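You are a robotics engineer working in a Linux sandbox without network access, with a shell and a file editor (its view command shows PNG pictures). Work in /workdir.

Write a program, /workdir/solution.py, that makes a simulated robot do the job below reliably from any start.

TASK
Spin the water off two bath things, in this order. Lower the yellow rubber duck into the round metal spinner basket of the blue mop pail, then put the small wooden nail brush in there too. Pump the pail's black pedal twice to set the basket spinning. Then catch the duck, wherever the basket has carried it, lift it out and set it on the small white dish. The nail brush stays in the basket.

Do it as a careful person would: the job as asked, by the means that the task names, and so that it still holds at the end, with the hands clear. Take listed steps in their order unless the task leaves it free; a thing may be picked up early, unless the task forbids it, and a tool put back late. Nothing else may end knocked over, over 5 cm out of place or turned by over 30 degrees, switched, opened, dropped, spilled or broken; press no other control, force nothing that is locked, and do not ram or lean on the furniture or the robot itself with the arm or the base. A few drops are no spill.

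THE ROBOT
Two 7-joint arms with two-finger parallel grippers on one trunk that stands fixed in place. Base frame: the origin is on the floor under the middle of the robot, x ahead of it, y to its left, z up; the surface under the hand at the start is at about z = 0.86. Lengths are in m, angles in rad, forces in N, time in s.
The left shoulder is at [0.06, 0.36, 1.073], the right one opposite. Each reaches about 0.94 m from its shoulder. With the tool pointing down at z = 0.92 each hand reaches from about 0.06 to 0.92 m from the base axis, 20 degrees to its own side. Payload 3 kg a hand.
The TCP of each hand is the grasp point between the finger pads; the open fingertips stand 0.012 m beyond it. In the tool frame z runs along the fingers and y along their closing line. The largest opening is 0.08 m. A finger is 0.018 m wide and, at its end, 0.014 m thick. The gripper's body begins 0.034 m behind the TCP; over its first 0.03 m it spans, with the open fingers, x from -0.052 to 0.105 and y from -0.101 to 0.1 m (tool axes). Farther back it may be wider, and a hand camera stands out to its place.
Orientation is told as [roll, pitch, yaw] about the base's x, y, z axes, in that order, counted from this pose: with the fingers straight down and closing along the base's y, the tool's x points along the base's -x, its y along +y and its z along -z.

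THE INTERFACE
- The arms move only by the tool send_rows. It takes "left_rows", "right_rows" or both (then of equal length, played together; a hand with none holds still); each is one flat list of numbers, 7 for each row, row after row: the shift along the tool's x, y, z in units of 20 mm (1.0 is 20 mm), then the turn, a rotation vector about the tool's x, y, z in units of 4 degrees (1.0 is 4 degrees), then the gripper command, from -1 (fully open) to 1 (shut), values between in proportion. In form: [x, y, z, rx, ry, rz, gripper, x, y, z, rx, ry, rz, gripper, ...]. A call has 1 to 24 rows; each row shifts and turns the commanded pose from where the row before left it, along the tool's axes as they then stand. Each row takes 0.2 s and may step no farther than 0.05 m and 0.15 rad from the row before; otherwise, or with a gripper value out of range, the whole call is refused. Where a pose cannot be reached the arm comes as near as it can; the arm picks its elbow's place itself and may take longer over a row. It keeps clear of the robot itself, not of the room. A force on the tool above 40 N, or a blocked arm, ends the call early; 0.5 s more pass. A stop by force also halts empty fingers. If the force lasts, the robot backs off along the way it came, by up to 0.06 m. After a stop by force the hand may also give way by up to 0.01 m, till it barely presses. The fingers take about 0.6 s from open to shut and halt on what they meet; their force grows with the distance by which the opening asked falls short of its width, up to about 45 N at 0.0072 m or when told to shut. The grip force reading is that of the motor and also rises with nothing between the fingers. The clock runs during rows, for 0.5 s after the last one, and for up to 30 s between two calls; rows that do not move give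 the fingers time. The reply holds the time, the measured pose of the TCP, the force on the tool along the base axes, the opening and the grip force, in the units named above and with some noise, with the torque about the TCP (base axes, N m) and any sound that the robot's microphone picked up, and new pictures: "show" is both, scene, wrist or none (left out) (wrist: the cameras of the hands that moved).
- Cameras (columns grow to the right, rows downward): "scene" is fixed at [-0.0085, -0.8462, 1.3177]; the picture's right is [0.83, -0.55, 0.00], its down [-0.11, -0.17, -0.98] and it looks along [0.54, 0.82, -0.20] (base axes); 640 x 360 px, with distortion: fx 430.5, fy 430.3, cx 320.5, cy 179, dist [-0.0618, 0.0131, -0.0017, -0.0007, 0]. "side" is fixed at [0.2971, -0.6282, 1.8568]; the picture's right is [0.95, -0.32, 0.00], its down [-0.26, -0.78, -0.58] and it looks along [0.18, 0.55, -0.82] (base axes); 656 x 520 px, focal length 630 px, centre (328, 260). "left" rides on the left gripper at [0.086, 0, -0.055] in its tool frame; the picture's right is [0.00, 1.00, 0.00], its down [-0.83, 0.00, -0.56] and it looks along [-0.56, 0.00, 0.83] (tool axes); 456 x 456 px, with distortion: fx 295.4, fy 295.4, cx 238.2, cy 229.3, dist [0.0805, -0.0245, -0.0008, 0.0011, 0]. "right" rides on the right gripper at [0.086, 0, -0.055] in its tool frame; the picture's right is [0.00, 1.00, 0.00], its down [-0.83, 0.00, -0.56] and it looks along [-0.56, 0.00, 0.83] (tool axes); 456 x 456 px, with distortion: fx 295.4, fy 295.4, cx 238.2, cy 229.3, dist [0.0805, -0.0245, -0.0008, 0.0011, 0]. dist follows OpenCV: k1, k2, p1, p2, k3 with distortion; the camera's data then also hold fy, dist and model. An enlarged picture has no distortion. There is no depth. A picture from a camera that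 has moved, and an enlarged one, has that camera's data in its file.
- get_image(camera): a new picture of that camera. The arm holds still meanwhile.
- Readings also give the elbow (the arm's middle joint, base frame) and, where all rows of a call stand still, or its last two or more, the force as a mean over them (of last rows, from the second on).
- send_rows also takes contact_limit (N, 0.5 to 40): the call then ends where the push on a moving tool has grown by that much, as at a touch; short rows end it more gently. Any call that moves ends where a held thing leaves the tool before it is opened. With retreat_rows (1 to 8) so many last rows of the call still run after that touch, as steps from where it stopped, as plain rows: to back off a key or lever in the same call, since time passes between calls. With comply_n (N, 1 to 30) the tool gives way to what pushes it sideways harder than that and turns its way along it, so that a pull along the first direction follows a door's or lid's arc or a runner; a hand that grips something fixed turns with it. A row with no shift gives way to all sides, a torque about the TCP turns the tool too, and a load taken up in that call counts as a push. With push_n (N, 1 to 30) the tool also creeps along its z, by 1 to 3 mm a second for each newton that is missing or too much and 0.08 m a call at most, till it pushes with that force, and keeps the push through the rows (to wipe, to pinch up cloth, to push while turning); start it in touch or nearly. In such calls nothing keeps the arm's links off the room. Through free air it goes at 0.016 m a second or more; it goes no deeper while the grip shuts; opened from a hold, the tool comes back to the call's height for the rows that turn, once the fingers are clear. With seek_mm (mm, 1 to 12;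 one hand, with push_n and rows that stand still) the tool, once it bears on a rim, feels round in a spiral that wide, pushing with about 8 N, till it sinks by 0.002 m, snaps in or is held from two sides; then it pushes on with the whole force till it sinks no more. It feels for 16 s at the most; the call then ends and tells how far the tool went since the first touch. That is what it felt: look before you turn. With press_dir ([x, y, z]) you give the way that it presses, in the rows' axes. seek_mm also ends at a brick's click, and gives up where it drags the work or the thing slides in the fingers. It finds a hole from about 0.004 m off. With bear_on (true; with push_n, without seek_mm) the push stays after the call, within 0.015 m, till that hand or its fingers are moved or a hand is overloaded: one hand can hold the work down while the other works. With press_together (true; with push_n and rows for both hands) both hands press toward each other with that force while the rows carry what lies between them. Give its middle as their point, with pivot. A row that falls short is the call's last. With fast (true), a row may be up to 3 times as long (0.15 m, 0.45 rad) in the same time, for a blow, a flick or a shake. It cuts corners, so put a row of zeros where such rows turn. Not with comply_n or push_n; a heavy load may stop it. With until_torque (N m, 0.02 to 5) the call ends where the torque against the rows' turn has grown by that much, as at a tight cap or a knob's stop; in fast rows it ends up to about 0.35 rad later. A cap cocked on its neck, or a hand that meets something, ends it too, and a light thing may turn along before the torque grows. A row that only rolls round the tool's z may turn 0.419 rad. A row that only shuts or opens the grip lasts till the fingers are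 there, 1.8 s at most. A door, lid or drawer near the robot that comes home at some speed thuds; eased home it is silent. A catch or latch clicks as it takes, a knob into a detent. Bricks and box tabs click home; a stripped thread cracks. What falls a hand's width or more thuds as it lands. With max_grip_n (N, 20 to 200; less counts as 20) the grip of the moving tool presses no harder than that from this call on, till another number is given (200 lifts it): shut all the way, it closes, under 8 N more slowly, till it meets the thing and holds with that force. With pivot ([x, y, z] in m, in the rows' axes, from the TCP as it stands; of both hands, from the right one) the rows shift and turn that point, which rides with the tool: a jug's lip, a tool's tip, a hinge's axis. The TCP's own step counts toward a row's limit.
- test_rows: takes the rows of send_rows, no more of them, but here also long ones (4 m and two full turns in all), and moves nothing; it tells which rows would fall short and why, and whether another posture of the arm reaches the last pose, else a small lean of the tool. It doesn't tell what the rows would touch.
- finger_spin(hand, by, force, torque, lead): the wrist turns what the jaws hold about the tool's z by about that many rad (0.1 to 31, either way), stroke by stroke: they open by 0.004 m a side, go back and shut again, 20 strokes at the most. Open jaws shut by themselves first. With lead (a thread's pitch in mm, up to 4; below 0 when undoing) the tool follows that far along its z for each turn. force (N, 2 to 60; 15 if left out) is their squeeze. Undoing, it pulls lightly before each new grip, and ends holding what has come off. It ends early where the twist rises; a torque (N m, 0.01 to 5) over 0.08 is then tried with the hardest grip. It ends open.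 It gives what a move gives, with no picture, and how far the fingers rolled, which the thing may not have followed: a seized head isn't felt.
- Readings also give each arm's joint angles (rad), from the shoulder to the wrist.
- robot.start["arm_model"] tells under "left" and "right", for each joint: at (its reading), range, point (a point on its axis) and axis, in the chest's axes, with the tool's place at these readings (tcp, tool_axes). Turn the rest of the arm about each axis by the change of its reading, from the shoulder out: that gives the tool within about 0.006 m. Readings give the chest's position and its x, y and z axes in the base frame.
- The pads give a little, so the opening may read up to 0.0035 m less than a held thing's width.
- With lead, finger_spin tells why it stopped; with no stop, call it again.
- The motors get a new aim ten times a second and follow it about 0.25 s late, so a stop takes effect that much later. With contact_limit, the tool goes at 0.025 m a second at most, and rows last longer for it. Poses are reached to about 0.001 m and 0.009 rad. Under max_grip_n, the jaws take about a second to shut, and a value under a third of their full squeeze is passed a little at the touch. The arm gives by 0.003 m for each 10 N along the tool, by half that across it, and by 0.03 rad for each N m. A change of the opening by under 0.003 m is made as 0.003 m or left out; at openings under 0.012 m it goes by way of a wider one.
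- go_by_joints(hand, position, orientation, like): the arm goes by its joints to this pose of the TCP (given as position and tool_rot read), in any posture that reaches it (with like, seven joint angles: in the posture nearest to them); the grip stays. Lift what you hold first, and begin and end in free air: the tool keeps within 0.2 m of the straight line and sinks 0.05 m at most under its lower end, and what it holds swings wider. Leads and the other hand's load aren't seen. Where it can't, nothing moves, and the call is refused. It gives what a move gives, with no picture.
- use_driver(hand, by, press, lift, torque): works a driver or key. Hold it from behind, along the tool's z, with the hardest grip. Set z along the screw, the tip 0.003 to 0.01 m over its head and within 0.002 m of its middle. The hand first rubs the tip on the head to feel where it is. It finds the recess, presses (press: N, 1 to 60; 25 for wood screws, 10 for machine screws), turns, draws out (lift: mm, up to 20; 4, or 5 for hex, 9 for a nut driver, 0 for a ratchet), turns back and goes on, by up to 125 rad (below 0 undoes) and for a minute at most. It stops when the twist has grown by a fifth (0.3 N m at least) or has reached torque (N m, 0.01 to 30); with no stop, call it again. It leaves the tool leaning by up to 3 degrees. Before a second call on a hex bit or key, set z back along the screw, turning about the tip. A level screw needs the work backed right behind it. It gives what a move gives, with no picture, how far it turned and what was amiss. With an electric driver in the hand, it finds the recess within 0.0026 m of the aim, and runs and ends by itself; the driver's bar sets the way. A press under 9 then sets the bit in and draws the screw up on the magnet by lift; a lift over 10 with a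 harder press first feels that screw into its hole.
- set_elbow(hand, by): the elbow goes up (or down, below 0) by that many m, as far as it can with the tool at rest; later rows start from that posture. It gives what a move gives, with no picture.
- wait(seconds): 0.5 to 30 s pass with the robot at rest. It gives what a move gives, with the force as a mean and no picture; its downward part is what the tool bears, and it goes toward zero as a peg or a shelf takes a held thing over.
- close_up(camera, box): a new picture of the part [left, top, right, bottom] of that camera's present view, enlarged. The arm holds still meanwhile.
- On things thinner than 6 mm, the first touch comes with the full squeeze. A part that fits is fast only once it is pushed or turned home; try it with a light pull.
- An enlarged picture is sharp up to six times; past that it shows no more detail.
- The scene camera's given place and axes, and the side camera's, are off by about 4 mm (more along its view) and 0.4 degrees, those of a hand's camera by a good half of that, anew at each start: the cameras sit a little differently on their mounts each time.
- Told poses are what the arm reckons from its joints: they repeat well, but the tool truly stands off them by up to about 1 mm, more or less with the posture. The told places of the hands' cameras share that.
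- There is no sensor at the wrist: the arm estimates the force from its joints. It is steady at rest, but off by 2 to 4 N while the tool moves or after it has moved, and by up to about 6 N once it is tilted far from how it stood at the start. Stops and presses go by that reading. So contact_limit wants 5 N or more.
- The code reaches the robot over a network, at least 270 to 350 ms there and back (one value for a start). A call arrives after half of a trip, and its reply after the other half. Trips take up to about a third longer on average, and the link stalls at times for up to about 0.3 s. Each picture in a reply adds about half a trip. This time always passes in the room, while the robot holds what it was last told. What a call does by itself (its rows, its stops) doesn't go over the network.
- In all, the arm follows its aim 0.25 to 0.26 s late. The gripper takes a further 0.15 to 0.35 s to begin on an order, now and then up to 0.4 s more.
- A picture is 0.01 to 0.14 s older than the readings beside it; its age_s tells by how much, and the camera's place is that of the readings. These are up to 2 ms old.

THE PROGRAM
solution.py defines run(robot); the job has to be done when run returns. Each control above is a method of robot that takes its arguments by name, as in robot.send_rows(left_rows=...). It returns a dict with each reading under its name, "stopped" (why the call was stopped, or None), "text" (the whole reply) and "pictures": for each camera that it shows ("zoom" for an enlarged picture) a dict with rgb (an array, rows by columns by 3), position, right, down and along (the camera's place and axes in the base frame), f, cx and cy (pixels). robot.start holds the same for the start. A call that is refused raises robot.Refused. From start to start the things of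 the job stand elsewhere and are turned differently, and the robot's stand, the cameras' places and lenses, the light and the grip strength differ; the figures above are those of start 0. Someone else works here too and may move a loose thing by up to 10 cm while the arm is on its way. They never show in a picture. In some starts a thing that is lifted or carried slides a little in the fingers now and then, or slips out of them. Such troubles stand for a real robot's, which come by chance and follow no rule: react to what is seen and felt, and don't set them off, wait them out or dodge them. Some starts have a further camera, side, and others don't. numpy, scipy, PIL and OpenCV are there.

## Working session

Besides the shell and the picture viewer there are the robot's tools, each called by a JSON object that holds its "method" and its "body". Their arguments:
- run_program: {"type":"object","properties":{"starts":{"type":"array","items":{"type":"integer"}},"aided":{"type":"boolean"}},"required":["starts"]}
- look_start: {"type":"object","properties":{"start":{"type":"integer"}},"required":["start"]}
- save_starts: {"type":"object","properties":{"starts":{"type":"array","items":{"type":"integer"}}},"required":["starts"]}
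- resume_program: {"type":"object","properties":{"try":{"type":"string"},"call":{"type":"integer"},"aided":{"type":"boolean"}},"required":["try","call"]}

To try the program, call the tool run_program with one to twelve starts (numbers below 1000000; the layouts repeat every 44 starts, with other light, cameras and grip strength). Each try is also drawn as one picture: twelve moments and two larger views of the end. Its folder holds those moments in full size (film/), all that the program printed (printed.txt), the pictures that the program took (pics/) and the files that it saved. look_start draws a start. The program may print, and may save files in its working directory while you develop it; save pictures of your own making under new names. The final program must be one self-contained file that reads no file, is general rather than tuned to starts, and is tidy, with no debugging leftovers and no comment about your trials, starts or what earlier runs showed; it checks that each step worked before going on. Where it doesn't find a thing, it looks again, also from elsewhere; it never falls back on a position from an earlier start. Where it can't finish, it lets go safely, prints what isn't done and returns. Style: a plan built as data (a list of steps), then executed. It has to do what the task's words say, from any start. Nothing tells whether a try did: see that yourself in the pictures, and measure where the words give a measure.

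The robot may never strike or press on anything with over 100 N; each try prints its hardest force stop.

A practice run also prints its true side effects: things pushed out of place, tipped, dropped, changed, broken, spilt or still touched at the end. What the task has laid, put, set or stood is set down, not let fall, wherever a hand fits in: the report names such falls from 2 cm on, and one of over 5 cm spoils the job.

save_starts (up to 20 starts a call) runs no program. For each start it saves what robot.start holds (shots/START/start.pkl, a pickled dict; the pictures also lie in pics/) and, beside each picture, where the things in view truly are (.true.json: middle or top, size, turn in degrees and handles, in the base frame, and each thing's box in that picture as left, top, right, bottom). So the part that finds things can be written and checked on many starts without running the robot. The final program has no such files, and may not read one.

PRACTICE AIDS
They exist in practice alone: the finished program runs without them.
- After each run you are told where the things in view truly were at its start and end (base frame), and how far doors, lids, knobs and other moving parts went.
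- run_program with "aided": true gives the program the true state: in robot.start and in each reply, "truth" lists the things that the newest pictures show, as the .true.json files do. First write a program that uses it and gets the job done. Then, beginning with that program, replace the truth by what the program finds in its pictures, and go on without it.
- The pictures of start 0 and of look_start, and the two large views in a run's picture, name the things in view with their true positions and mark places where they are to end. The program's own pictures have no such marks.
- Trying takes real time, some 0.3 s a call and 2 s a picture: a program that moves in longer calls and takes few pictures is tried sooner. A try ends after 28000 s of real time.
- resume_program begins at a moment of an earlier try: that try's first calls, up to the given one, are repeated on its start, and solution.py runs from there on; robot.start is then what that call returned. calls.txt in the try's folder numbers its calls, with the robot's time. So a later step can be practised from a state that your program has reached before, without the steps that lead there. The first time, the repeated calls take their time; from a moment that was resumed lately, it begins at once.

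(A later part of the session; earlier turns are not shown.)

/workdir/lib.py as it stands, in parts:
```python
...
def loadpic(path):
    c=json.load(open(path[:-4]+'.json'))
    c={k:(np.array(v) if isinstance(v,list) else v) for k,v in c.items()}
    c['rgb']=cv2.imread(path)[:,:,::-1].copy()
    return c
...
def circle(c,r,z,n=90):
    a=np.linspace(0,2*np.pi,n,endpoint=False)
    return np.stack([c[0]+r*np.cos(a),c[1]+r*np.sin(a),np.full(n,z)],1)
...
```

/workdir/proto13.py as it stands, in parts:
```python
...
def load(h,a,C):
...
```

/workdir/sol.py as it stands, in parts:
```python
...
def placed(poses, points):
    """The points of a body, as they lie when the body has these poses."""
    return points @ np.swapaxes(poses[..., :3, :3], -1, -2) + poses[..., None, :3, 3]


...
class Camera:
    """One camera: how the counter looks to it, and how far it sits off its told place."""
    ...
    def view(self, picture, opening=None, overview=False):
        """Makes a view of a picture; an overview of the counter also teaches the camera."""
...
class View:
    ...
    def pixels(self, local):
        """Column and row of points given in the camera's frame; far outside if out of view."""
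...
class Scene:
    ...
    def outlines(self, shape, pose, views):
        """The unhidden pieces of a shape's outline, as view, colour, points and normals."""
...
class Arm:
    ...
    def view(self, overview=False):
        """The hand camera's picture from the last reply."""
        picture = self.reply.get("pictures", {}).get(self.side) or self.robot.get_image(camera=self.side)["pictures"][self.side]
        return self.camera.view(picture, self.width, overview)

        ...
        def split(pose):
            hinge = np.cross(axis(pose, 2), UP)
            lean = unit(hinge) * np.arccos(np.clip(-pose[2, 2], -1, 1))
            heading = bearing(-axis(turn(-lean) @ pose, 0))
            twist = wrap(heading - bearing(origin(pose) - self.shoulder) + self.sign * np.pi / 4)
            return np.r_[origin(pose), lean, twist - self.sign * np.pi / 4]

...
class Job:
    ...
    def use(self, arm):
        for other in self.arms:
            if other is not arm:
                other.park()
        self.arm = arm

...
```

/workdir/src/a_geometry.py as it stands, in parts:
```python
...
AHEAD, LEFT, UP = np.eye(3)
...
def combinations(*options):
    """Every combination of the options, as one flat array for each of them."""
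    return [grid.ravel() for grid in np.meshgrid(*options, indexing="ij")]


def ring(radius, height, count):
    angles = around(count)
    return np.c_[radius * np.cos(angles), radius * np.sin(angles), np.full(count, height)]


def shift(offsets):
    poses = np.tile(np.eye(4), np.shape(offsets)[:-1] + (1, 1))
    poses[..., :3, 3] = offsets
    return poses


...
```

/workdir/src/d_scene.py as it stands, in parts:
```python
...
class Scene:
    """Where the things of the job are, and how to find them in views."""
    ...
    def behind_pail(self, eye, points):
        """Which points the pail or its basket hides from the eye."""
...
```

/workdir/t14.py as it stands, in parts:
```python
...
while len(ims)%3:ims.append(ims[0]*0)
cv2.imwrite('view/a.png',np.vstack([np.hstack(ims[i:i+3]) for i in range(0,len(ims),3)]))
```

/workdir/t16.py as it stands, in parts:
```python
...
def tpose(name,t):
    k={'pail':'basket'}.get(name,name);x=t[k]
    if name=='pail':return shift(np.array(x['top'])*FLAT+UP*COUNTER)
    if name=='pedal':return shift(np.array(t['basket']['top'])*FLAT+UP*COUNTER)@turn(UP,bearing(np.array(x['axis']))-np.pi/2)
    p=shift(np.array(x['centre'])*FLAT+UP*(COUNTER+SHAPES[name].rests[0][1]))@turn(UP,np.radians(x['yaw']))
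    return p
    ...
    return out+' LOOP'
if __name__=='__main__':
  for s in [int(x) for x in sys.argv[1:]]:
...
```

```bash
cd /workdir && cut -c1-190 runs/018_start0/printed.txt | head -230
```

```text
   0.0 #0  search 0.51 pail (0.530 -0.200 0.860) yaw -1 up 1.00 ERR 0.2 0.2 4 views 0.3s
   0.0 #0  look [ 0.53 -0.2   0.98] left c0.3 (0.504 -0.184 1.190) head -30 lean 0.03 span 0.69 tw 1.1 op 0.080
   8.5 #2  search 0.60 pail (0.529 -0.198 0.860) yaw 0 up 1.00 ERR -1.4 1.7 1 views 0.1s
   8.5 #2  look [ 0.53 -0.2   0.98] left c0.5 (0.527 -0.198 1.190) head 180 lean 0.12 span 0.70 tw -1.5 op 0.080
  14.6 #3 NOTE pail (0.530 -0.199 0.860) yaw 1 up 1.00 ERR -0.4 0.8 score 0.50 edge 0 0.160
  14.6 #3  search 0.75 dish (0.580 0.383 0.860) yaw 1 up 1.00 ERR -0.3 -0.2 6 views 0.4s
  14.6 #3  look [0.58 0.38 0.88] left c0.1 (0.592 0.405 1.190) head -120 lean 0.12 span 0.54 tw -1.4 op 0.080
  20.9 #4  search 0.59 dish (0.581 0.382 0.860) yaw -0 up 1.00 ERR 0.7 -1.1 1 views 0.0s
  20.9 #4  look [0.58 0.38 0.88] left c0.2 (0.559 0.395 1.190) head -30 lean 0.12 span 0.55 tw 0.2 op 0.080
  25.5 #5 NOTE dish (0.580 0.382 0.860) yaw -0 up 1.00 ERR 0.3 -0.6 score 0.76 edge 19 0.213
  25.5 #5  search 0.56 brush (0.466 0.137 0.877) yaw 155 up 1.00 ERR 0.7 0.4 -0.0 yaw -0 tilt 0 8 views 5.2s
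  25.5 #5  look [0.47 0.14 0.88] left c0.0 (0.453 0.159 1.190) head -60 lean 0.12 span 0.50 tw 0.2 op 0.080
  34.3 #6  search 0.58 brush (0.468 0.133 0.877) yaw 155 up -1.00 ERR 2.8 -4.0 0.0 yaw -0 tilt 0 1 views 0.6s
  34.3 #6  look [0.47 0.13 0.88] left c0.3 (0.490 0.146 1.190) head -150 lean 0.12 span 0.49 tw -1.4 op 0.080
  39.6 #7 NOTE brush (0.466 0.136 0.877) yaw -25 up 1.00 ERR 1.0 -0.7 -0.0 yaw 0 tilt 0 score 0.56 edge -3 0.162
done: find the things
  39.6 #7  search 0.57 duck (0.446 0.008 0.860) yaw 41 up 1.00 ERR 0.7 -0.6 -0.5 yaw -1 tilt 0 8 views 9.8s
  39.6 #7  look [0.45 0.01 0.88] left c0.0 (0.470 0.015 1.190) head -165 lean 0.12 span 0.54 tw -1.4 op 0.080
  52.7 #8  track 0.69 pail (0.531 -0.198 0.860) yaw 1 up 1.00 ERR 0.5 2.0
  52.7 #8 NOTE pail (0.531 -0.198 0.860) yaw 1 up 1.00 ERR 0.5 2.0 score 0.76 edge -3 0.163
  52.7 #8  search 0.58 duck (0.444 0.009 0.860) yaw 37 up 1.00 ERR -0.5 0.2 -0.5 yaw -5 tilt 0 1 views 0.9s
  52.7 #8  look [0.44 0.01 0.88] left c0.2 (0.438 0.034 1.190) head -75 lean 0.12 span 0.55 tw 0.2 op 0.080
  58.4 #9 NOTE duck (0.445 0.009 0.860) yaw 41 up 1.00 ERR -0.0 -0.0 -0.5 yaw -1 tilt 0 score 0.63 edge -3 0.163
  58.4 #9 MOVE ('duck', 'pail') left c0.1 (0.457 0.020 0.917) head -109 lean 0.00 span 0.44 tw -0.4 op 0.072 aside False held [-0.014 -0.008  0.057] 0.3s
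  72.1 #11  lower to 0.070 left 0.0000
  72.1 #11  track -0.00 duck (0.425 -0.007 0.860) yaw 41 up 1.00 ERR -110.0 -38.0 -0.5 yaw 2 tilt 0
lower the duck into the basket: the duck is no longer where it was; trying again
  75.1 #12  look [0.44 0.01 0.88] left c0.3 (0.421 0.002 1.190) head 15 lean 0.12 span 0.54 tw 1.9 op 0.080
  80.2 #13  track 0.79 pail (0.527 -0.199 0.860) yaw 1 up 1.00 ERR -3.1 1.0
  80.2 #13 NOTE pail (0.527 -0.199 0.860) yaw 1 up 1.00 ERR -3.1 1.0 score 0.76 edge -3 0.160
  80.2 #13  search 0.52 duck (0.536 0.030 0.860) yaw 39 up 1.00 ERR 0.9 -0.6 -0.5 yaw 0 tilt 0 1 views 1.7s
  80.2 #13  look [0.54 0.03 0.88] left c0.6 (0.523 0.009 1.190) head 60 lean 0.12 span 0.59 tw 2.5 op 0.080
  85.2 #14 NOTE duck (0.536 0.031 0.860) yaw 38 up 1.00 ERR 1.2 -0.2 -0.5 yaw -1 tilt 0 score 0.56 edge -3 0.160
  85.2 #14 MOVE ('duck', 'pail') left c0.0 (0.549 0.041 0.917) head -127 lean 0.00 span 0.50 tw -0.9 op 0.072 aside False held [-0.016 -0.004  0.057] 0.3s
 104.6 #17  lower to 0.070 left 0.0003
 104.6 #17  track 0.50 duck (0.536 0.030 0.860) yaw 37 up 1.00 ERR 0.7 -0.5 -0.5 yaw -2 tilt 0
 108.8 #18  lower to 0.000 left -0.0000
 108.8 #18  track 0.54 duck (0.535 0.031 0.860) yaw 37 up 1.00 ERR 0.1 -0.1 -0.5 yaw -2 tilt 0
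 113.2 #19  fingers (0.0,) 0.0418 16.6
 115.4 #20  in hand 0.55 duck (0.536 0.034 0.883) yaw 38 up 1.00 ERR -1.0 -0.4 -2.5 yaw -1 tilt 0 held [-0.014  -0.0044  0.06  ]
 118.6 #21  setting left c0.5 (0.503 -0.223 1.039) head -135 lean 0.00 span 0.67 tw -0.6 op 0.058 aside False thing [-0.037 -0.031  0.119]
 121.9 #22  in hand 0.55 duck (0.504 -0.223 1.132) yaw 30 up 1.00 ERR 0.1 0.4 -1.3 yaw -2 tilt 4 held [-0.0107 -0.0045  0.0585]
 121.9 #22  track 0.43 pail (0.531 -0.203 0.860) yaw 1 up 1.00 ERR 1.3 -3.2
 121.9 #22 NOTE pail (0.531 -0.203 0.860) yaw 1 up 1.00 ERR 1.3 -3.2 score 0.37 edge -3 0.164
 121.9 #22  setting left c0.6 (0.502 -0.220 1.038) head -150 lean 0.00 span 0.66 tw -0.9 op 0.058 aside False thing [-0.041 -0.019  0.119]
 130.7 #24  lower to 0.020 left 0.0012
 132.8 #25  lower to -0.001 left 0.0011
 135.1 #26  fingers (0.0578,) 0.0577 0.0
 139.2 #28  look [ 0.53 -0.2   0.98] left c0.2 (0.529 -0.203 1.190) head 180 lean 0.12 span 0.70 tw -1.5 op 0.080
 141.5 #29  track 0.51 pail (0.530 -0.202 0.860) yaw 0 up 1.00 ERR -0.1 -1.7
 141.5 #29 NOTE pail (0.530 -0.202 0.860) yaw 0 up 1.00 ERR -0.1 -1.7 score 0.59 edge -3 0.163
 141.5 #29  search 0.51 duck (0.488 -0.225 0.978) yaw 16 up 1.00 ERR -0.1 -1.1 -0.5 yaw 0 tilt 0 1 views 0.3s
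 141.5 #29  look [ 0.53 -0.2   0.98] left c0.5 (0.530 -0.171 1.190) head -90 lean 0.03 span 0.70 tw 0.1 op 0.080
 146.2 #30 NOTE duck (0.488 -0.225 0.978) yaw 17 up 1.00 ERR 0.2 -1.0 -0.5 yaw 1 tilt 0 score 0.58 edge 1 0.141
done: lower the duck into the basket
 146.2 #30  look [0.47 0.14 0.88] left c0.0 (0.453 0.158 1.190) head -60 lean 0.12 span 0.50 tw 0.2 op 0.080
 150.9 #31  search 0.58 brush (0.468 0.133 0.877) yaw 155 up -1.00 ERR 2.8 -3.8 0.0 yaw -0 tilt 0 1 views 0.8s
 150.9 #31  look [0.47 0.13 0.88] left c0.3 (0.490 0.146 1.190) head -150 lean 0.12 span 0.49 tw -1.4 op 0.080
 156.2 #32 NOTE brush (0.466 0.136 0.877) yaw 155 up 1.00 ERR 1.0 -0.5 -0.0 yaw 0 tilt 0 score 0.56 edge 1 0.141
 156.2 #32 MOVE ('brush', 'pail') left c0.5 (0.443 0.147 0.893) head -25 lean 0.45 span 0.27 tw 0.9 op 0.058 aside False held [-0.016  0.     0.025] 1.8s
 174.2 #34  lower to 0.070 left 0.0009
 174.2 #34  track 0.56 brush (0.465 0.137 0.877) yaw 155 up 1.00 ERR -0.2 0.3 -0.0 yaw 0 tilt 0
 178.4 #35  lower to 0.000 left 0.0008
 178.4 #35  track 0.41 brush (0.467 0.138 0.877) yaw 157 up 1.00 ERR 1.7 0.6 -0.0 yaw 2 tilt 0
 182.3 #36  fingers (0.0,) 0.0355 22.5
 184.6 #37  in hand 0.40 brush (0.472 0.134 0.900) yaw 155 up 1.00 ERR 5.9 -3.4 -2.4 yaw -0 tilt 0 held [-0.02    0.0001  0.0311]
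 187.9 #38  setting left c2.3 (0.552 -0.184 1.044) head 15 lean 0.00 span 0.67 tw 1.9 op 0.051 aside False thing [0.041 0.022 0.153]
 192.2 #39   off left [-4.9 -0.1  4.7] 0.015 span 0.703 tw 1.90 [-1.778, -0.77, 2.126, 0.913, 0.665, 1.625, 0.869] [-0.8, 0.6, -1.3]
 192.2 #39  in hand 0.48 brush (0.556 -0.189 1.167) yaw -168 up 0.88 ERR 1.6 0.1 0.7 yaw 0 tilt 28 held [-0.0155  0.0001  0.0288]
 192.2 #39  track 0.53 pail (0.541 -0.201 0.860) yaw 1 up 1.00 ERR 10.6 -0.6
 192.2 #39 NOTE pail (0.541 -0.201 0.860) yaw 1 up 1.00 ERR 10.6 -0.6 score 0.35 edge 1 0.152
 192.2 #39  setting left c1.2 (0.565 -0.194 1.036) head 15 lean 0.15 span 0.67 tw 1.9 op 0.051 aside False thing [0.044 0.012 0.15 ]
 194.3 #40   off left [-5.  -0.3  5.1] 0.014 span 0.704 tw 1.88 [-1.744, -0.812, 2.075, 0.897, 0.602, 1.562, 0.881] [-1.0, -0.1, -0.4]
 200.7 #41   off left [-3.7 -1.   5.2] 0.020 span 0.673 tw 1.89 [-1.651, -0.873, 2.107, 1.196, 0.623, 1.325, 0.822] [0.9, 0.5, -0.4]
 200.7 #41  lower to 0.020 left 0.0052
put the brush into the basket: the hand met something on its way to the pail; trying again
 203.0 #42   off left [-4.   0.1  4.9] 0.014 span 0.704 tw 1.88 [-1.74, -0.822, 2.054, 0.894, 0.618, 1.566, 0.876] [1.6, -0.4, -3.3]
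 203.0 #42  setting left c1.2 (0.565 -0.194 1.036) head 15 lean 0.15 span 0.67 tw 1.9 op 0.051 aside False thing [0.044 0.012 0.15 ]
 204.6 #43   off left [-3.8 -0.   4.5] 0.015 span 0.704 tw 1.88 [-1.738, -0.82, 2.054, 0.897, 0.616, 1.564, 0.876] [1.5, -0.7, -3.0]
 204.6 #43  in hand 0.46 brush (0.576 -0.192 1.167) yaw -167 up 0.94 ERR 4.9 0.7 -1.2 yaw -1 tilt 20 held [-0.0187  0.0001  0.0317]
 204.6 #43  track 0.60 pail (0.538 -0.200 0.860) yaw 1 up 1.00 ERR 8.1 -0.2
 204.6 #43 NOTE pail (0.538 -0.200 0.860) yaw 1 up 1.00 ERR 8.1 -0.2 score 0.44 edge 1 0.150
 204.6 #43  setting left c1.3 (0.555 -0.189 1.038) head -0 lean 0.15 span 0.65 tw 1.6 op 0.051 aside False thing [0.04  0.011 0.15 ]
 206.9 #44   off left [-4.  -0.4  5.4] 0.014 span 0.704 tw 1.62 [-1.765, -0.784, 2.136, 0.894, 0.557, 1.587, 0.639] [0.1, -0.4, -2.8]
 213.2 #45   off left [-3.9 -0.8  4.7] 0.018 span 0.657 tw 1.63 [-1.607, -0.796, 2.133, 1.309, 0.585, 1.243, 0.56] [0.3, 0.2, -1.4]
 213.2 #45  lower to 0.020 left 0.0047
 215.4 #46   off left [-3.4 -1.5  4.6] 0.018 span 0.652 tw 1.63 [-1.606, -0.815, 2.142, 1.337, 0.602, 1.204, 0.552] [-2.3, 2.4, -1.2]
 215.4 #46  lower to -0.001 left 0.0046
 217.7 #47  fingers (0.0515,) 0.0514 0.0
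 219.8 #48   off left [-3.6 -1.5  4.5] 0.018 span 0.662 tw 1.63 [-1.611, -0.792, 2.115, 1.267, 0.585, 1.286, 0.565] [-1.2, 0.8, -1.1]
 221.8 #49   off left [-5.2 -0.2  4.6] 0.019 span 0.704 tw 1.62 [-1.745, -0.794, 2.098, 0.904, 0.586, 1.588, 0.62] [0.4, -1.4, 0.2]
 221.8 #49  look [ 0.54 -0.2   0.98] left c0.4 (0.507 -0.200 1.190) head -0 lean 0.03 span 0.70 tw 1.7 op 0.080
 223.5 #50   off left [-5.4 -0.   4.6] 0.013 span 0.704 tw 1.68 [-1.751, -0.745, 2.183, 0.901, 0.585, 1.695, 0.675] [0.7, 0.9, -1.4]
 223.5 #50  track 0.62 pail (0.532 -0.203 0.860) yaw -0 up 1.00 ERR 1.7 -2.7
 223.5 #50 NOTE pail (0.532 -0.203 0.860) yaw -0 up 1.00 ERR 1.7 -2.7 score 0.63 edge 1 0.143
 223.5 #50  search 0.33 brush (0.567 -0.192 0.995) yaw -0 up -1.00 ERR 12.8 2.1 -0.0 yaw -1 tilt 0 1 views 0.7s
 223.5 #50  look [ 0.53 -0.2   0.98] left c0.5 (0.532 -0.172 1.190) head -90 lean 0.03 span 0.70 tw 0.1 op 0.080
 228.7 #51   off left [-4.4 -0.4  3.9] 0.016 span 0.698 tw 0.06 [-1.855, -0.651, 2.363, 0.972, 0.463, 1.639, -0.916] [0.7, 1.0, -1.0]
 228.7 #51  look [ 0.53 -0.2   0.98] left c0.4 (0.530 -0.202 1.190) head 165 lean 0.12 span 0.70 tw -1.8 op 0.080
 234.0 #52   off left [-5.1 -0.2  4.4] 0.011 span 0.699 tw -1.75 [-1.845, -0.653, 2.44, 0.963, 0.351, 1.527, -2.676] [-0.4, 0.9, -0.3]
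 234.0 #52  track 0.29 pail (0.527 -0.204 0.860) yaw -1 up 1.00 ERR -2.9 -3.8
 234.0 #52 NOTE pail (0.527 -0.204 0.860) yaw -1 up 1.00 ERR -2.9 -3.8 score 0.34 edge 1 0.148
 234.0 #52  search 0.32 brush (0.550 -0.193 0.995) yaw -176 up -1.00 ERR -4.1 1.3 0.0 yaw 3 tilt 0 1 views 0.7s
 234.0 #52  look [ 0.53 -0.2   0.98] left c0.7 (0.526 -0.202 1.190) head 120 lean 0.12 span 0.69 tw -2.5 op 0.080
 237.9 #53   off left [-5.2 -0.6  5.2] 0.013 span 0.692 tw -2.52 [-1.887, -0.59, 2.527, 1.037, 0.363, 1.477, -3.463] [0.2, 1.0, -0.9]
 237.9 #53  look [ 0.53 -0.2   0.98] right c0.6 (0.529 -0.203 1.190) head 15 lean 0.12 span 0.55 tw -0.8 op 0.080
 252.6 #56   off left [ 2.8  2.8 -3.3] 0.019 span 0.471 tw 0.79 [-2.499, 1.119, 2.396, 2.124, -0.693, 1.901, 0.759] [-1.0, 0.5, -0.4]
 257.1 #57  track 0.47 pail (0.531 -0.203 0.860) yaw -1 up 1.00 ERR 1.3 -2.5
 257.1 #57 NOTE pail (0.531 -0.203 0.860) yaw -1 up 1.00 ERR 1.3 -2.5 score 0.37 edge 1 0.153
 257.1 #57  search 0.33 brush (0.553 -0.194 0.995) yaw 179 up 1.00 ERR -1.5 0.4 0.0 yaw -2 tilt 0 1 views 0.6s
 257.1 #57  look [ 0.53 -0.2   0.98] right c0.3 (0.532 -0.204 1.190) head -75 lean 0.12 span 0.52 tw -2.4 op 0.080
 262.1 #58  look [ 0.53 -0.2   0.98] right c0.8 (0.529 -0.203 1.190) head -165 lean 0.12 span 0.49 tw 2.3 op 0.080
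 273.1 #60  track 0.40 pail (0.529 -0.204 0.860) yaw -1 up 1.00 ERR -1.4 -4.1
 273.1 #60 NOTE pail (0.529 -0.204 0.860) yaw -1 up 1.00 ERR -1.4 -4.1 score 0.38 edge 1 0.150
 273.1 #60  search 0.26 brush (0.547 -0.197 0.995) yaw 2 up -1.00 ERR -6.7 -2.9 -0.0 yaw 1 tilt 0 1 views 0.4s
 273.1 #60  look [ 0.53 -0.2   0.98] right c0.3 (0.528 -0.202 1.190) head 105 lean 0.12 span 0.52 tw 0.8 op 0.080
 278.0 #61  look [0.52 0.01 0.88] right c0.1 (0.543 -0.009 1.190) head 135 lean 0.12 span 0.60 tw 1.0 op 0.080
 281.5 #62  track 0.59 pail (0.523 -0.198 0.860) yaw -1 up 1.00 ERR -6.6 1.6
 281.5 #62 NOTE pail (0.523 -0.198 0.860) yaw -1 up 1.00 ERR -6.6 1.6 score 0.43 edge 1 0.145
 281.5 #62  search 0.35 brush (0.539 -0.207 0.995) yaw -1 up -1.00 ERR -15.1 -13.2 -0.0 yaw -2 tilt 0 1 views 0.4s
 281.5 #62  look [ 0.52 -0.2   0.98] right c0.3 (0.525 -0.198 1.190) head 15 lean 0.12 span 0.54 tw -0.9 op 0.080
 286.8 #63 NOTE brush (0.553 -0.194 0.995) yaw -180 up 1.00 ERR -1.5 -0.2 0.0 yaw -1 tilt 0 score 0.49 edge 1 0.145
done: put the brush into the basket
 286.8 #63  look [ 0.52 -0.2   0.98] right c0.3 (0.524 -0.200 1.190) head -75 lean 0.12 span 0.51 tw -2.5 op 0.080
 291.8 #64  track 0.58 pail (0.534 -0.203 0.860) yaw -1 up 1.00 ERR 3.8 -2.7
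 291.8 #64 NOTE pail (0.534 -0.203 0.860) yaw -1 up 1.00 ERR 3.8 -2.7 score 0.58 edge 1 0.155
 291.8 #64  search 0.51 duck (0.492 -0.236 0.978) yaw 30 up 1.00 ERR 0.4 -2.5 -0.5 yaw 2 tilt 0 1 views 0.7s
 291.8 #64  look [ 0.53 -0.2   0.98] right c0.4 (0.533 -0.201 1.190) head 105 lean 0.12 span 0.52 tw 0.8 op 0.080
 300.7 #66 NOTE duck (0.491 -0.233 0.978) yaw 28 up 1.00 ERR -1.2 0.6 -0.5 yaw 0 tilt 0 score 0.48 edge 1 0.155
 300.7 #66  look [ 0.53 -0.2   0.98] right c0.3 (0.532 -0.203 1.190) head -165 lean 0.12 span 0.50 tw 2.3 op 0.080
 305.9 #67  search 0.53 pail (0.531 -0.201 0.860) yaw 2 up 1.00 ERR 0.9 -0.9 1 views 0.1s
 305.9 #67  look [ 0.53 -0.2   0.98] right c0.5 (0.533 -0.200 1.190) head 15 lean 0.12 span 0.55 tw -0.9 op 0.080
 313.9 #69 NOTE pail (0.530 -0.201 0.860) yaw 2 up 1.00 ERR -0.3 -0.9 score 0.58 edge 1 0.151
 313.9 #69  pedal 0.45 pedal (0.529 -0.198 0.860) yaw -90 up 1.00 ERR yaw 0.1
 313.9 #69  look [ 0.53 -0.41  0.96] right c0.1 (0.525 -0.412 1.190) head -15 lean 0.12 span 0.53 tw -0.9 op 0.080
 318.4 #70  look [ 0.53 -0.41  0.96] right c0.2 (0.529 -0.418 1.190) head 75 lean 0.12 span 0.51 tw 0.7 op 0.080
 322.9 #71  pedal 0.43 pedal (0.530 -0.200 0.860) yaw -90 up 1.00 ERR yaw -0.3
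 322.9 #71 NOTE pedal (0.530 -0.200 0.860) yaw -90 up 1.00 ERR yaw -0.3 score 0.43 edge 1 0.151
 322.9 #71 PRESS right c1.5 (0.529 -0.451 0.982) head 107 lean 0.30 span 0.44 tw 1.3 op 0.000
 333.2 #73  lower to 0.070 left 0.0001
 333.2 #73  track 0.35 pedal (0.529 -0.201 0.860) yaw -90 up 1.00 ERR yaw 0.3
 336.9 #74  lower to 0.012 left 0.0002
 336.9 #74  track 0.48 pedal (0.517 -0.205 0.860) yaw -89 up 1.00 ERR yaw 0.9
 340.3 #76   off right [-0.8 -2.2  8.2] 0.012 span 0.419 tw 1.34 [0.323, 0.099, -0.595, 2.363, 0.408, 0.899, -2.428] [-2.1, -4.5, 17.8]
 341.4 #77   off right [-0.9 -3.1  8.2] 0.012 span 0.417 tw 1.34 [0.323, 0.108, -0.59, 2.367, 0.419, 0.888, -2.433] [-3.3, -5.9, 18.0]
 345.2 #79   off right [-0.8 -2.7  8.1] 0.010 span 0.419 tw 1.34 [0.302, 0.098, -0.574, 2.361, 0.405, 0.899, -2.426] [-4.0, -4.7, 17.9]
 346.2 #80   off right [-0.7 -3.3  8. ] 0.011 span 0.417 tw 1.34 [0.302, 0.108, -0.569, 2.365, 0.415, 0.888, -2.431] [-3.3, -5.9, 18.5]
 356.6 #83  look [ 0.53 -0.2   0.98] right c0.0 (0.528 -0.200 1.190) head 135 lean 0.12 span 0.51 tw 1.3 op 0.080
 359.9 #84  track 0.60 pail (0.528 -0.201 0.860) yaw 1 up 1.00 ERR -0.5 -1.1
 359.9 #84 NOTE pail (0.528 -0.201 0.860) yaw 1 up 1.00 ERR -0.5 -1.1 score 0.69 edge 1 0.150
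 359.9 #84  search 0.43 duck (0.520 -0.145 0.978) yaw -84 up 1.00 ERR -0.8 -0.7 -0.5 yaw 0 tilt 0 1 views 0.3s
 359.9 #84  look [ 0.53 -0.2   0.98] right c0.2 (0.530 -0.200 1.190) head 45 lean 0.12 span 0.54 tw -0.3 op 0.080
 364.7 #85 NOTE duck (0.520 -0.145 0.978) yaw -85 up 1.00 ERR -1.1 -0.9 -0.5 yaw -1 tilt 0 score 0.50 edge 1 0.150
 367.7 #86  track 0.49 duck (0.520 -0.145 0.978) yaw -86 up 1.00 ERR -1.4 -1.0 -0.5 yaw -2 tilt 0
done: pump the pedal twice and let the basket spin
 367.7 #86  look [ 0.53 -0.2   0.98] right c0.3 (0.530 -0.202 1.190) head -45 lean 0.12 span 0.53 tw -1.9 op 0.080
 372.0 #87  track 0.62 pail (0.527 -0.200 0.860) yaw 0 up 1.00 ERR -2.3 0.3
 372.0 #87 NOTE pail (0.527 -0.200 0.860) yaw 0 up 1.00 ERR -2.3 0.3 score 0.60 edge 1 0.148
 372.0 #87  search 0.49 duck (0.521 -0.146 0.978) yaw -86 up 1.00 ERR -0.4 -1.6 -0.5 yaw -2 tilt 0 1 views 0.8s
 372.0 #87  look [ 0.53 -0.2   0.98] right c0.8 (0.525 -0.201 1.190) head -150 lean 0.12 span 0.49 tw 2.5 op 0.080
 383.0 #89 NOTE duck (0.520 -0.145 0.978) yaw -86 up 1.00 ERR -1.0 -1.4 -0.5 yaw -2 tilt 0 score 0.43 edge 1 0.148
 383.0 #89 MOVE ('duck', 'dish') left c1.7 (0.521 -0.164 1.038) head -86 lean 0.30 span 0.69 tw 0.1 op 0.072 aside False held [-0.    -0.     0.063] 0.2s
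 398.6 #92   off right [-2.8  1.9  0.2] 0.009 span 0.471 tw -0.79 [-0.552, -0.632, -0.164, 2.201, -0.094, 1.562, 0.106] [1.3, 0.1, 0.3]
 406.5 #94   off left [-4.2 -0.4  5. ] 0.015 span 0.701 tw 0.14 [-1.735, -0.723, 2.211, 0.937, 0.391, 1.66, -0.803] [2.6, 0.9, -1.6]
 410.8 #95   off left [-4.5 -1.1  4.9] 0.017 span 0.704 tw 0.12 [-1.806, -0.829, 2.293, 0.911, 0.379, 1.747, -0.82] [-0.1, -1.7, -1.0]
 410.8 #95  lower to 0.070 left 0.0049
 410.8 #95  track 0.36 duck (0.521 -0.147 0.978) yaw -85 up 1.00 ERR 0.3 -3.4 -0.5 yaw -1 tilt 0
 415.0 #96   off left [-3.8 -2.   4.5] 0.014 span 0.690 tw 0.13 [-1.763, -0.871, 2.286, 1.051, 0.4, 1.646, -0.841] [-0.2, -0.9, -1.9]
 415.0 #96  lower to 0.000 left 0.0045
 415.0 #96  track 0.29 duck (0.521 -0.149 0.978) yaw -84 up 1.00 ERR -0.0 -5.1 -0.5 yaw 0 tilt 0
 419.3 #97  fingers (0.0,) 0.0422 17.2
 421.6 #98   off left [-3.7 -1.5  4.7] 0.014 span 0.700 tw 0.12 [-1.799, -0.885, 2.285, 0.948, 0.407, 1.724, -0.834] [0.0, -0.1, -1.9]
 421.6 #98  in hand 0.34 duck (0.518 -0.151 1.005) yaw -87 up 1.00 ERR 0.3 -2.4 1.6 yaw -1 tilt 0 held [ 0.0015 -0.0001  0.0659]
 424.0 #99   off left [-5.1 -0.5  5.2] 0.012 span 0.701 tw 0.14 [-1.74, -0.717, 2.229, 0.934, 0.375, 1.651, -0.794] [-0.3, -0.9, -1.7]
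 424.0 #99  setting left c0.6 (0.566 0.368 0.927) head -135 lean 0.30 span 0.38 tw -1.5 op 0.058 aside False thing [0.001 0.001 0.004]
 429.1 #100  in hand 0.34 duck (0.580 0.379 1.124) yaw -136 up 1.00 ERR -3.0 -3.0 -2.6 yaw 0 tilt 7 held [-0.0026 -0.0001  0.0691]
 429.1 #100  track 0.48 dish (0.580 0.382 0.860) yaw -0 up 1.00 ERR -0.3 -0.6
 429.1 #100 NOTE dish (0.580 0.382 0.860) yaw -0 up 1.00 ERR -0.3 -0.6 score 0.00 edge 1 0.148
 429.1 #100  setting left c0.5 (0.587 0.375 0.935) head -45 lean 0.15 span 0.47 tw -0.0 op 0.058 aside False thing [ 0.002 -0.002  0.006]
 444.0 #102   off left [ 2.2 -3.3  0.4] 0.014 span 0.471 tw -0.01 [-1.131, 0.365, 1.18, 2.164, -0.515, 1.007, -0.433] [0.1, 1.3, -1.9]
 444.0 #102  lower to 0.020 left 0.0004
 444.0 #102  track 0.61 dish (0.582 0.381 0.860) yaw -1 up 1.00 ERR 2.2 -2.4
 446.2 #103   off left [ 2.6 -3.5  1.5] 0.015 span 0.467 tw -0.01 [-1.082, 0.403, 1.126, 2.173, -0.562, 0.977, -0.4] [0.3, 0.7, 0.7]
 446.2 #103  lower to -0.001 left 0.0015
 448.5 #104  fingers (0.0582,) 0.0581 0.0
 450.2 #105   off left [ 2.3 -2.9  0.6] 0.014 span 0.475 tw -0.01 [-1.178, 0.326, 1.232, 2.152, -0.468, 1.037, -0.466] [1.3, -0.4, -3.0]
 453.0 #106  look [0.58 0.38 0.88] left c0.0 (0.565 0.396 1.190) head -45 lean 0.12 span 0.55 tw -0.1 op 0.080
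 454.6 #107  search 0.51 duck (0.587 0.375 0.864) yaw -48 up 1.00 ERR 1.5 -0.8 -0.5 yaw -0 tilt 0 1 views 0.3s
 454.6 #107  look [0.59 0.38 0.88] left c0.2 (0.604 0.393 1.190) head -135 lean 0.12 span 0.54 tw -1.6 op 0.080
 459.6 #108 NOTE duck (0.585 0.375 0.864) yaw -49 up 1.00 ERR 0.5 -0.9 -0.5 yaw -1 tilt 0 score 0.56 edge 1 0.148
 459.6 #108  track 0.26 dish (0.579 0.378 0.860) yaw -0 up 1.00 ERR -0.9 -4.8
 459.6 #108  search 0.15 dish (0.455 0.323 0.860) yaw 0 up 1.00 ERR -125.2 -59.7 2 views 0.1s
 459.6 #108  look [0.58 0.38 0.88] left c0.5 (0.562 0.365 1.190) head 45 lean 0.12 span 0.54 tw 1.6 op 0.080
 468.6 #110  search 0.53 dish (0.584 0.385 0.860) yaw 0 up 1.00 ERR 3.7 1.9 1 views 0.0s
 468.6 #110  look [0.58 0.38 0.88] left c0.7 (0.584 0.360 1.190) head 90 lean 0.12 span 0.54 tw 2.4 op 0.080
 471.9 #111 NOTE dish (0.583 0.385 0.860) yaw -0 up 1.00 ERR 3.3 1.7 score 0.52 edge 0 0.147
done: set the duck on the dish
 471.9 #111  look [ 0.53 -0.2   0.98] left c0.4 (0.497 -0.208 1.190) head 15 lean 0.03 span 0.70 tw 2.0 op 0.080
 477.7 #112   off left [-5.1 -0.   5.4] 0.010 span 0.705 tw 1.96 [-1.855, -0.672, 2.464, 0.89, 0.382, 1.665, 1.028] [0.1, -0.3, -2.4]
 477.7 #112  track 0.58 pail (0.530 -0.203 0.860) yaw 0 up 1.00 ERR 1.2 -2.6
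 477.7 #112 NOTE pail (0.530 -0.203 0.860) yaw 0 up 1.00 ERR 1.2 -2.6 score 0.58 edge 0 0.150
 477.7 #112  search 0.17 brush (0.441 -0.173 0.996) yaw 118 up 0.00 ERR -16.8 47.6 1.0 yaw 10 tilt 0 1 views 0.5s
 477.7 #112  look [ 0.53 -0.2   0.98] left c0.5 (0.522 -0.173 1.190) head -75 lean 0.03 span 0.69 tw 0.3 op 0.080
 482.9 #113   off left [-4.3 -0.4  4.8] 0.018 span 0.692 tw 0.33 [-1.822, -0.604, 2.382, 1.04, 0.419, 1.597, -0.637] [-1.3, -0.3, -1.5]
 482.9 #113  look [ 0.53 -0.2   0.98] left c0.4 (0.528 -0.203 1.190) head 180 lean 0.12 span 0.70 tw -1.5 op 0.080
 488.0 #114   off left [-4.8  0.1  5.6] 0.017 span 0.703 tw -1.49 [-1.855, -0.667, 2.454, 0.927, 0.319, 1.555, -2.403] [-2.1, -1.4, -3.1]
 488.0 #114  track 0.39 pail (0.529 -0.203 0.860) yaw 0 up 1.00 ERR 0.4 -2.7
 488.0 #114 NOTE pail (0.529 -0.203 0.860) yaw 0 up 1.00 ERR 0.4 -2.7 score 0.42 edge 0 0.149
 488.0 #114  search 0.26 brush (0.451 -0.224 0.996) yaw 102 up -0.00 ERR -7.5 -2.7 1.0 yaw -6 tilt 0 1 views 0.1s
 488.0 #114  look [ 0.53 -0.2   0.98] left c0.6 (0.528 -0.201 1.190) head 120 lean 0.12 span 0.69 tw -2.5 op 0.080
 491.9 #115   off left [-4.6 -0.3  5. ] 0.016 span 0.693 tw -2.53 [-1.871, -0.602, 2.485, 1.028, 0.398, 1.484, -3.482] [-0.1, 0.2, -1.6]
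 491.9 #115 NOTE brush (0.450 -0.222 0.996) yaw 104 up -0.00 ERR -7.6 -1.2 1.0 yaw -4 tilt 0 score 0.36 edge 0 0.159
done: leave the brush in the basket
 506.3 #118   off left [ 1.4  2.2 -1.9] 0.017 span 0.471 tw 0.79 [-2.524, 1.098, 2.402, 2.124, -0.677, 1.89, 0.744] [-1.2, 0.5, -1.7]
done: take the hands away
 506.3 #118 END cpu 56 spin 3499.8
```

View /workdir/runs/018_start0/film.png

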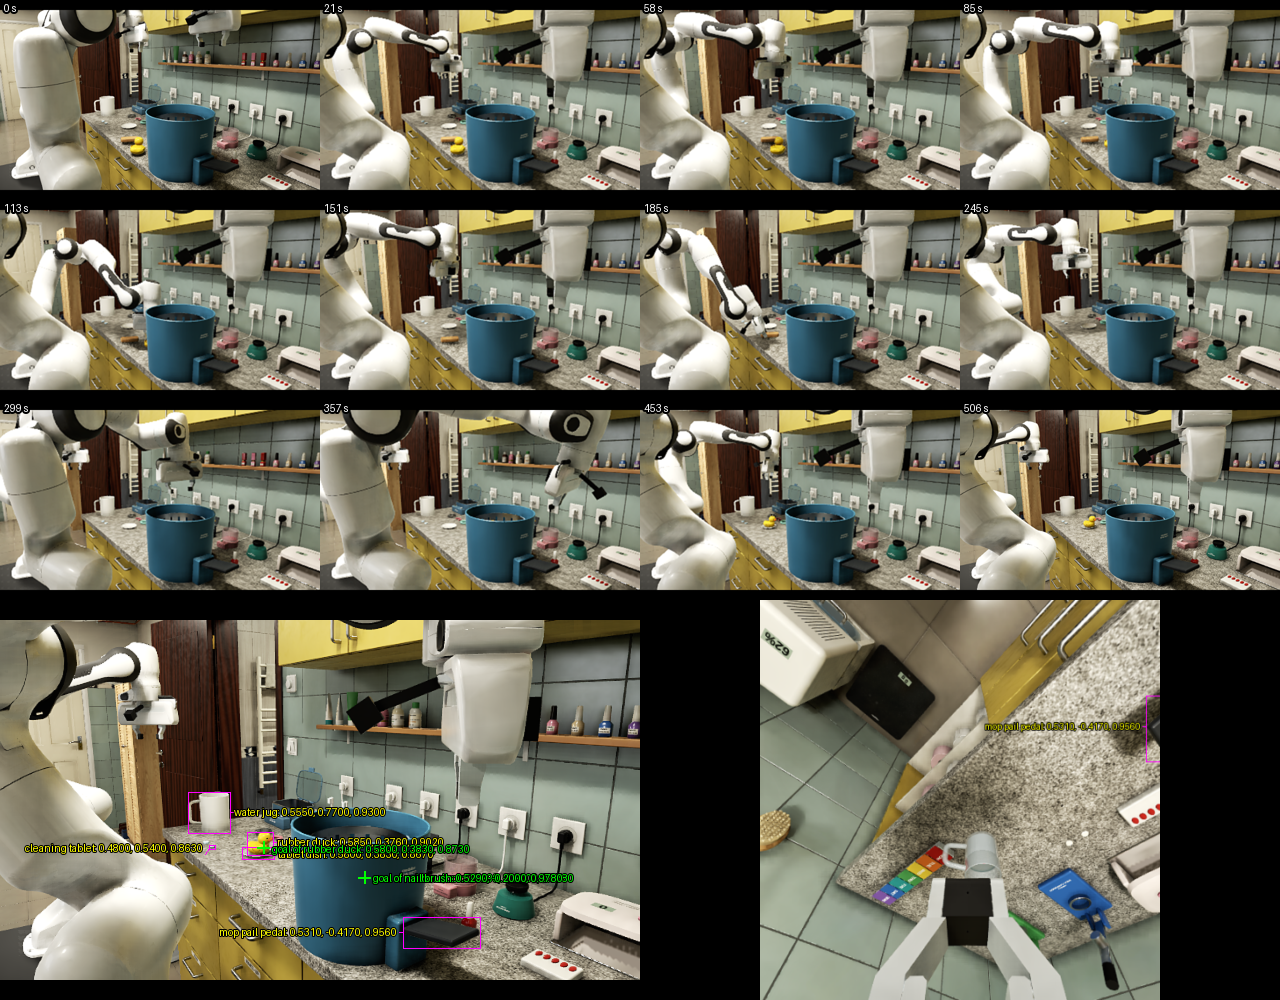

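```bash
cd /workdir && cat > rv.py <<'E'
"""offline views of a run"""
import glob,re,sys,lib
from sol import *
def cams(run):
    out={}
    for side in('left','right'):
        c=Camera();c.view(lib.loadpic(f'{run}/pics/000_{side}.png'),0.08,True);out[side]=c
    return out
def views(run,nums,opening=0.06,cs=None,overview=False):
    cs=cs or cams(run);out=[]
    for n in nums:
        f=glob.glob(f'{run}/pics/{n:03d}_*.png')[0];side='left' if 'left' in f else 'right';p=lib.loadpic(f)
        v=cs[side].view(p,opening,overview);v.rgb=p['rgb'];v.name=f'{n}{side[0]}';out.append(v)
    return out
def draw(v,sc,shape,pose,im,col=(255,0,255)):
    for _,c,pts,n in sc.outlines(shape,pose,[v]):
        for q in v.pixels(placed(np.linalg.inv(v.told@v.camera.mount),pts)):cv2.circle(im,(int(q[0]),int(q[1])),1,col,-1)
def sheet(ims,n,out='view/a.png',h=340):
    ims=[cv2.resize(i if i.ndim==3 else np.dstack([i]*3),(h,h),interpolation=cv2.INTER_AREA) for i in ims]
    while len(ims)%n:ims.append(ims[0]*0)
    cv2.imwrite(out,np.vstack([np.hstack(ims[i:i+n]) for i in range(0,len(ims),n)]))
def m8(v,k):return (np.nan_to_num(v.maps[k],nan=0.2)*255).clip(0,255).astype(np.uint8)
def bgr(v):
    im=v.rgb[:,:,::-1].copy();cv2.putText(im,v.name,(5,25),0,0.9,(0,0,255),2);return im
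if __name__=='__main__':
    vs=views(sys.argv[1],[int(x) for x in sys.argv[3:]]);ims=[]
    ks=sys.argv[2].split(',')
    for v in vs:ims+=[bgr(v)]+[m8(v,k) for k in ks if k]
    sheet(ims,4 if len(ks)!=2 else 6,h=340 if len(ks)!=2 else 260)
E
ls runs/018_start0/pics/*.png | sed 's/.*\///;s/.png//' | tr '\n' ' '; head -5 runs/018_start0/calls.txt
```

```text
000_left 000_right 000_scene 000_side 002_left 004_left 006_left 008_left 009_left 011_left 013_left 015_left 018_left 021_left 023_left 028_left 030_left 033_left 035_left 038_left 045_left 046_left 047_left 049_left 052_left 054_left 056_left 059_left 061_left 064_left 066_left 072_left 073_left 075_left 076_left 081_right 082_right 085_right 086_right 088_right 089_right 090_right 093_right 094_right 096_right 097_right 099_right 101_right 102_right 114_right 115_right 116_right 117_right 120_right 127_left 128_left 130_left 132_left 135_left 141_left 142_left 144_left 145_left 146_left 148_left 149_left 150_left 1 4.7 s send_rows
2 8.5 s send_rows
3 14.6 s send_rows
4 20.9 s send_rows
5 25.5 s send_rows
```

```bash
cd /workdir && python3 rv.py runs/018_start0 wood,blue 72 73 75 76 81 82 145 146
```

```text
(no output)
```

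View /workdir/view/a.png

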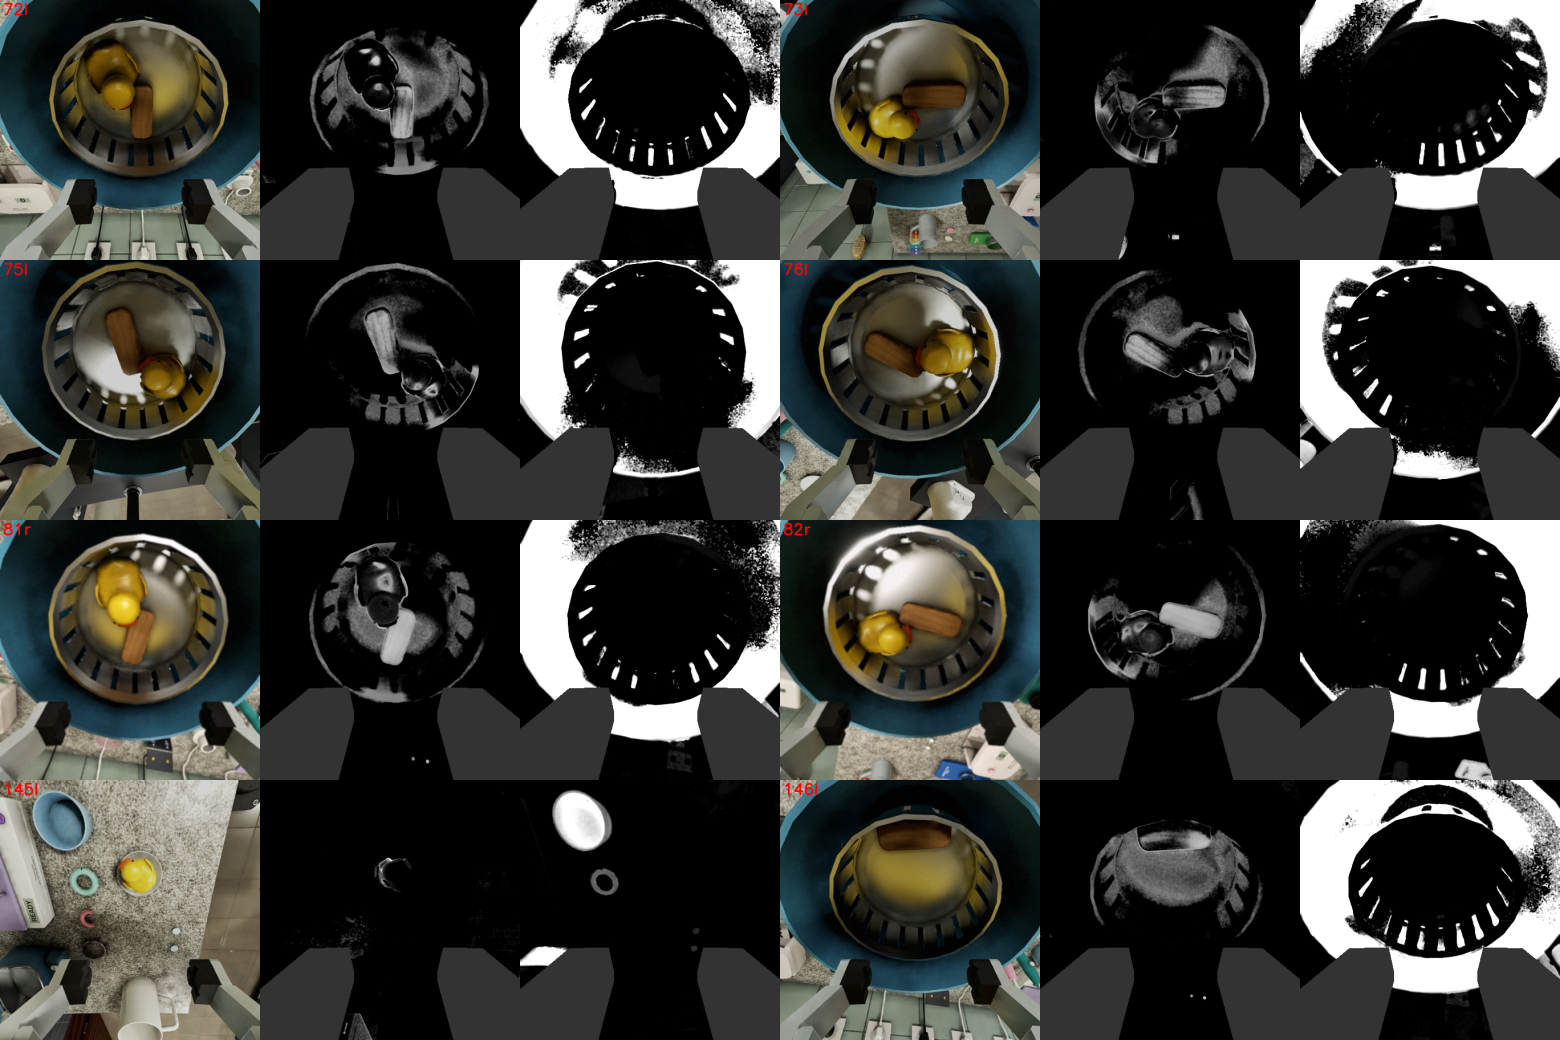

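```bash
cd /workdir && cat > t17.py <<'E'
from rv import *
import os
import matplotlib;matplotlib.use('Agg');import matplotlib.pyplot as plt
from t16 import tpose
def feat(v,pts):
    look=max(v.camera.looks,key=lambda l:l[3])[:3]
    px=v.pixels(placed(np.linalg.inv(v.told),pts)).round().astype(int)
    ok=(px.min(1)>=0)&(px.max(1)<456)
    c=(cv2.GaussianBlur(v.rgb.astype(np.float32),(0,0),0.8)[px[ok,1],px[ok,0]]+2)/look
    return np.c_[np.log(c[:,1]/c[:,2]),np.log(c[:,0]/c[:,1]),c.max(1)]
g=np.c_[tuple(combinations(np.linspace(-.035,.035,10),np.linspace(-.008,.008,3),[0.017]))]
W=[];D=[]
for s in range(48):
    d,t=lib.load(s)
    for side in('left','right'):
        v=Camera().view(d['pictures'][side],0.08,True);v.rgb=d['pictures'][side]['rgb']
        sc=Scene();sc.poses['pail']=tpose('pail',t)
        p=placed(tpose('brush',t),g);W.append(feat(v,p[~sc.behind_pail(v.eye,p+0.0)&~sc.behind_pail(v.eye,p-0.03*LEFT)]))
        p=placed(tpose('duck',t),ring(0.018,0.03,12)-0.005*AHEAD);D.append(feat(v,p[~sc.behind_pail(v.eye,p-0.03*LEFT)]))
W=np.vstack(W);D=np.vstack(D)
B=[];F=[];D2=[]
for v in views('runs/018_start0',[72,73,75,76,81,82,85,86,88]):
    B.append(feat(v,placed(shift(np.array([0.554,-0.194,0.995])),g)))
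    D2.append(feat(v,placed(shift(np.array([0.49,-0.232,0.978])),ring(0.018,0.03,12))))
for v in views('runs/018_start0',[2,4]):
    F.append(feat(v,np.vstack([ring(r,0.978,40)+[0.53,-0.2,0] for r in(0.02,0.04,0.06,0.08)])))
fig,ax=plt.subplots(1,2,figsize=(15,7))
for X,c in((W,'brown'),(D,'y'),(np.vstack(B),'r'),(np.vstack(D2),'g'),(np.vstack(F),'b')):
    ax[0].scatter(X[:,0],X[:,1],s=4,c=c);ax[1].scatter(np.degrees(np.arctan2(X[:,1],X[:,0])),X[:,2],s=4,c=c)
ax[0].grid();ax[1].grid();ax[1].set_xlim(-20,70);plt.tight_layout();plt.savefig('view/a.png')
E
python3 t17.py 2>&1 | tail -3
```

```text
    import matplotlib;matplotlib.use('Agg');import matplotlib.pyplot as plt
    ^^^^^^^^^^^^^^^^^
ModuleNotFoundError: No module named 'matplotlib'
```

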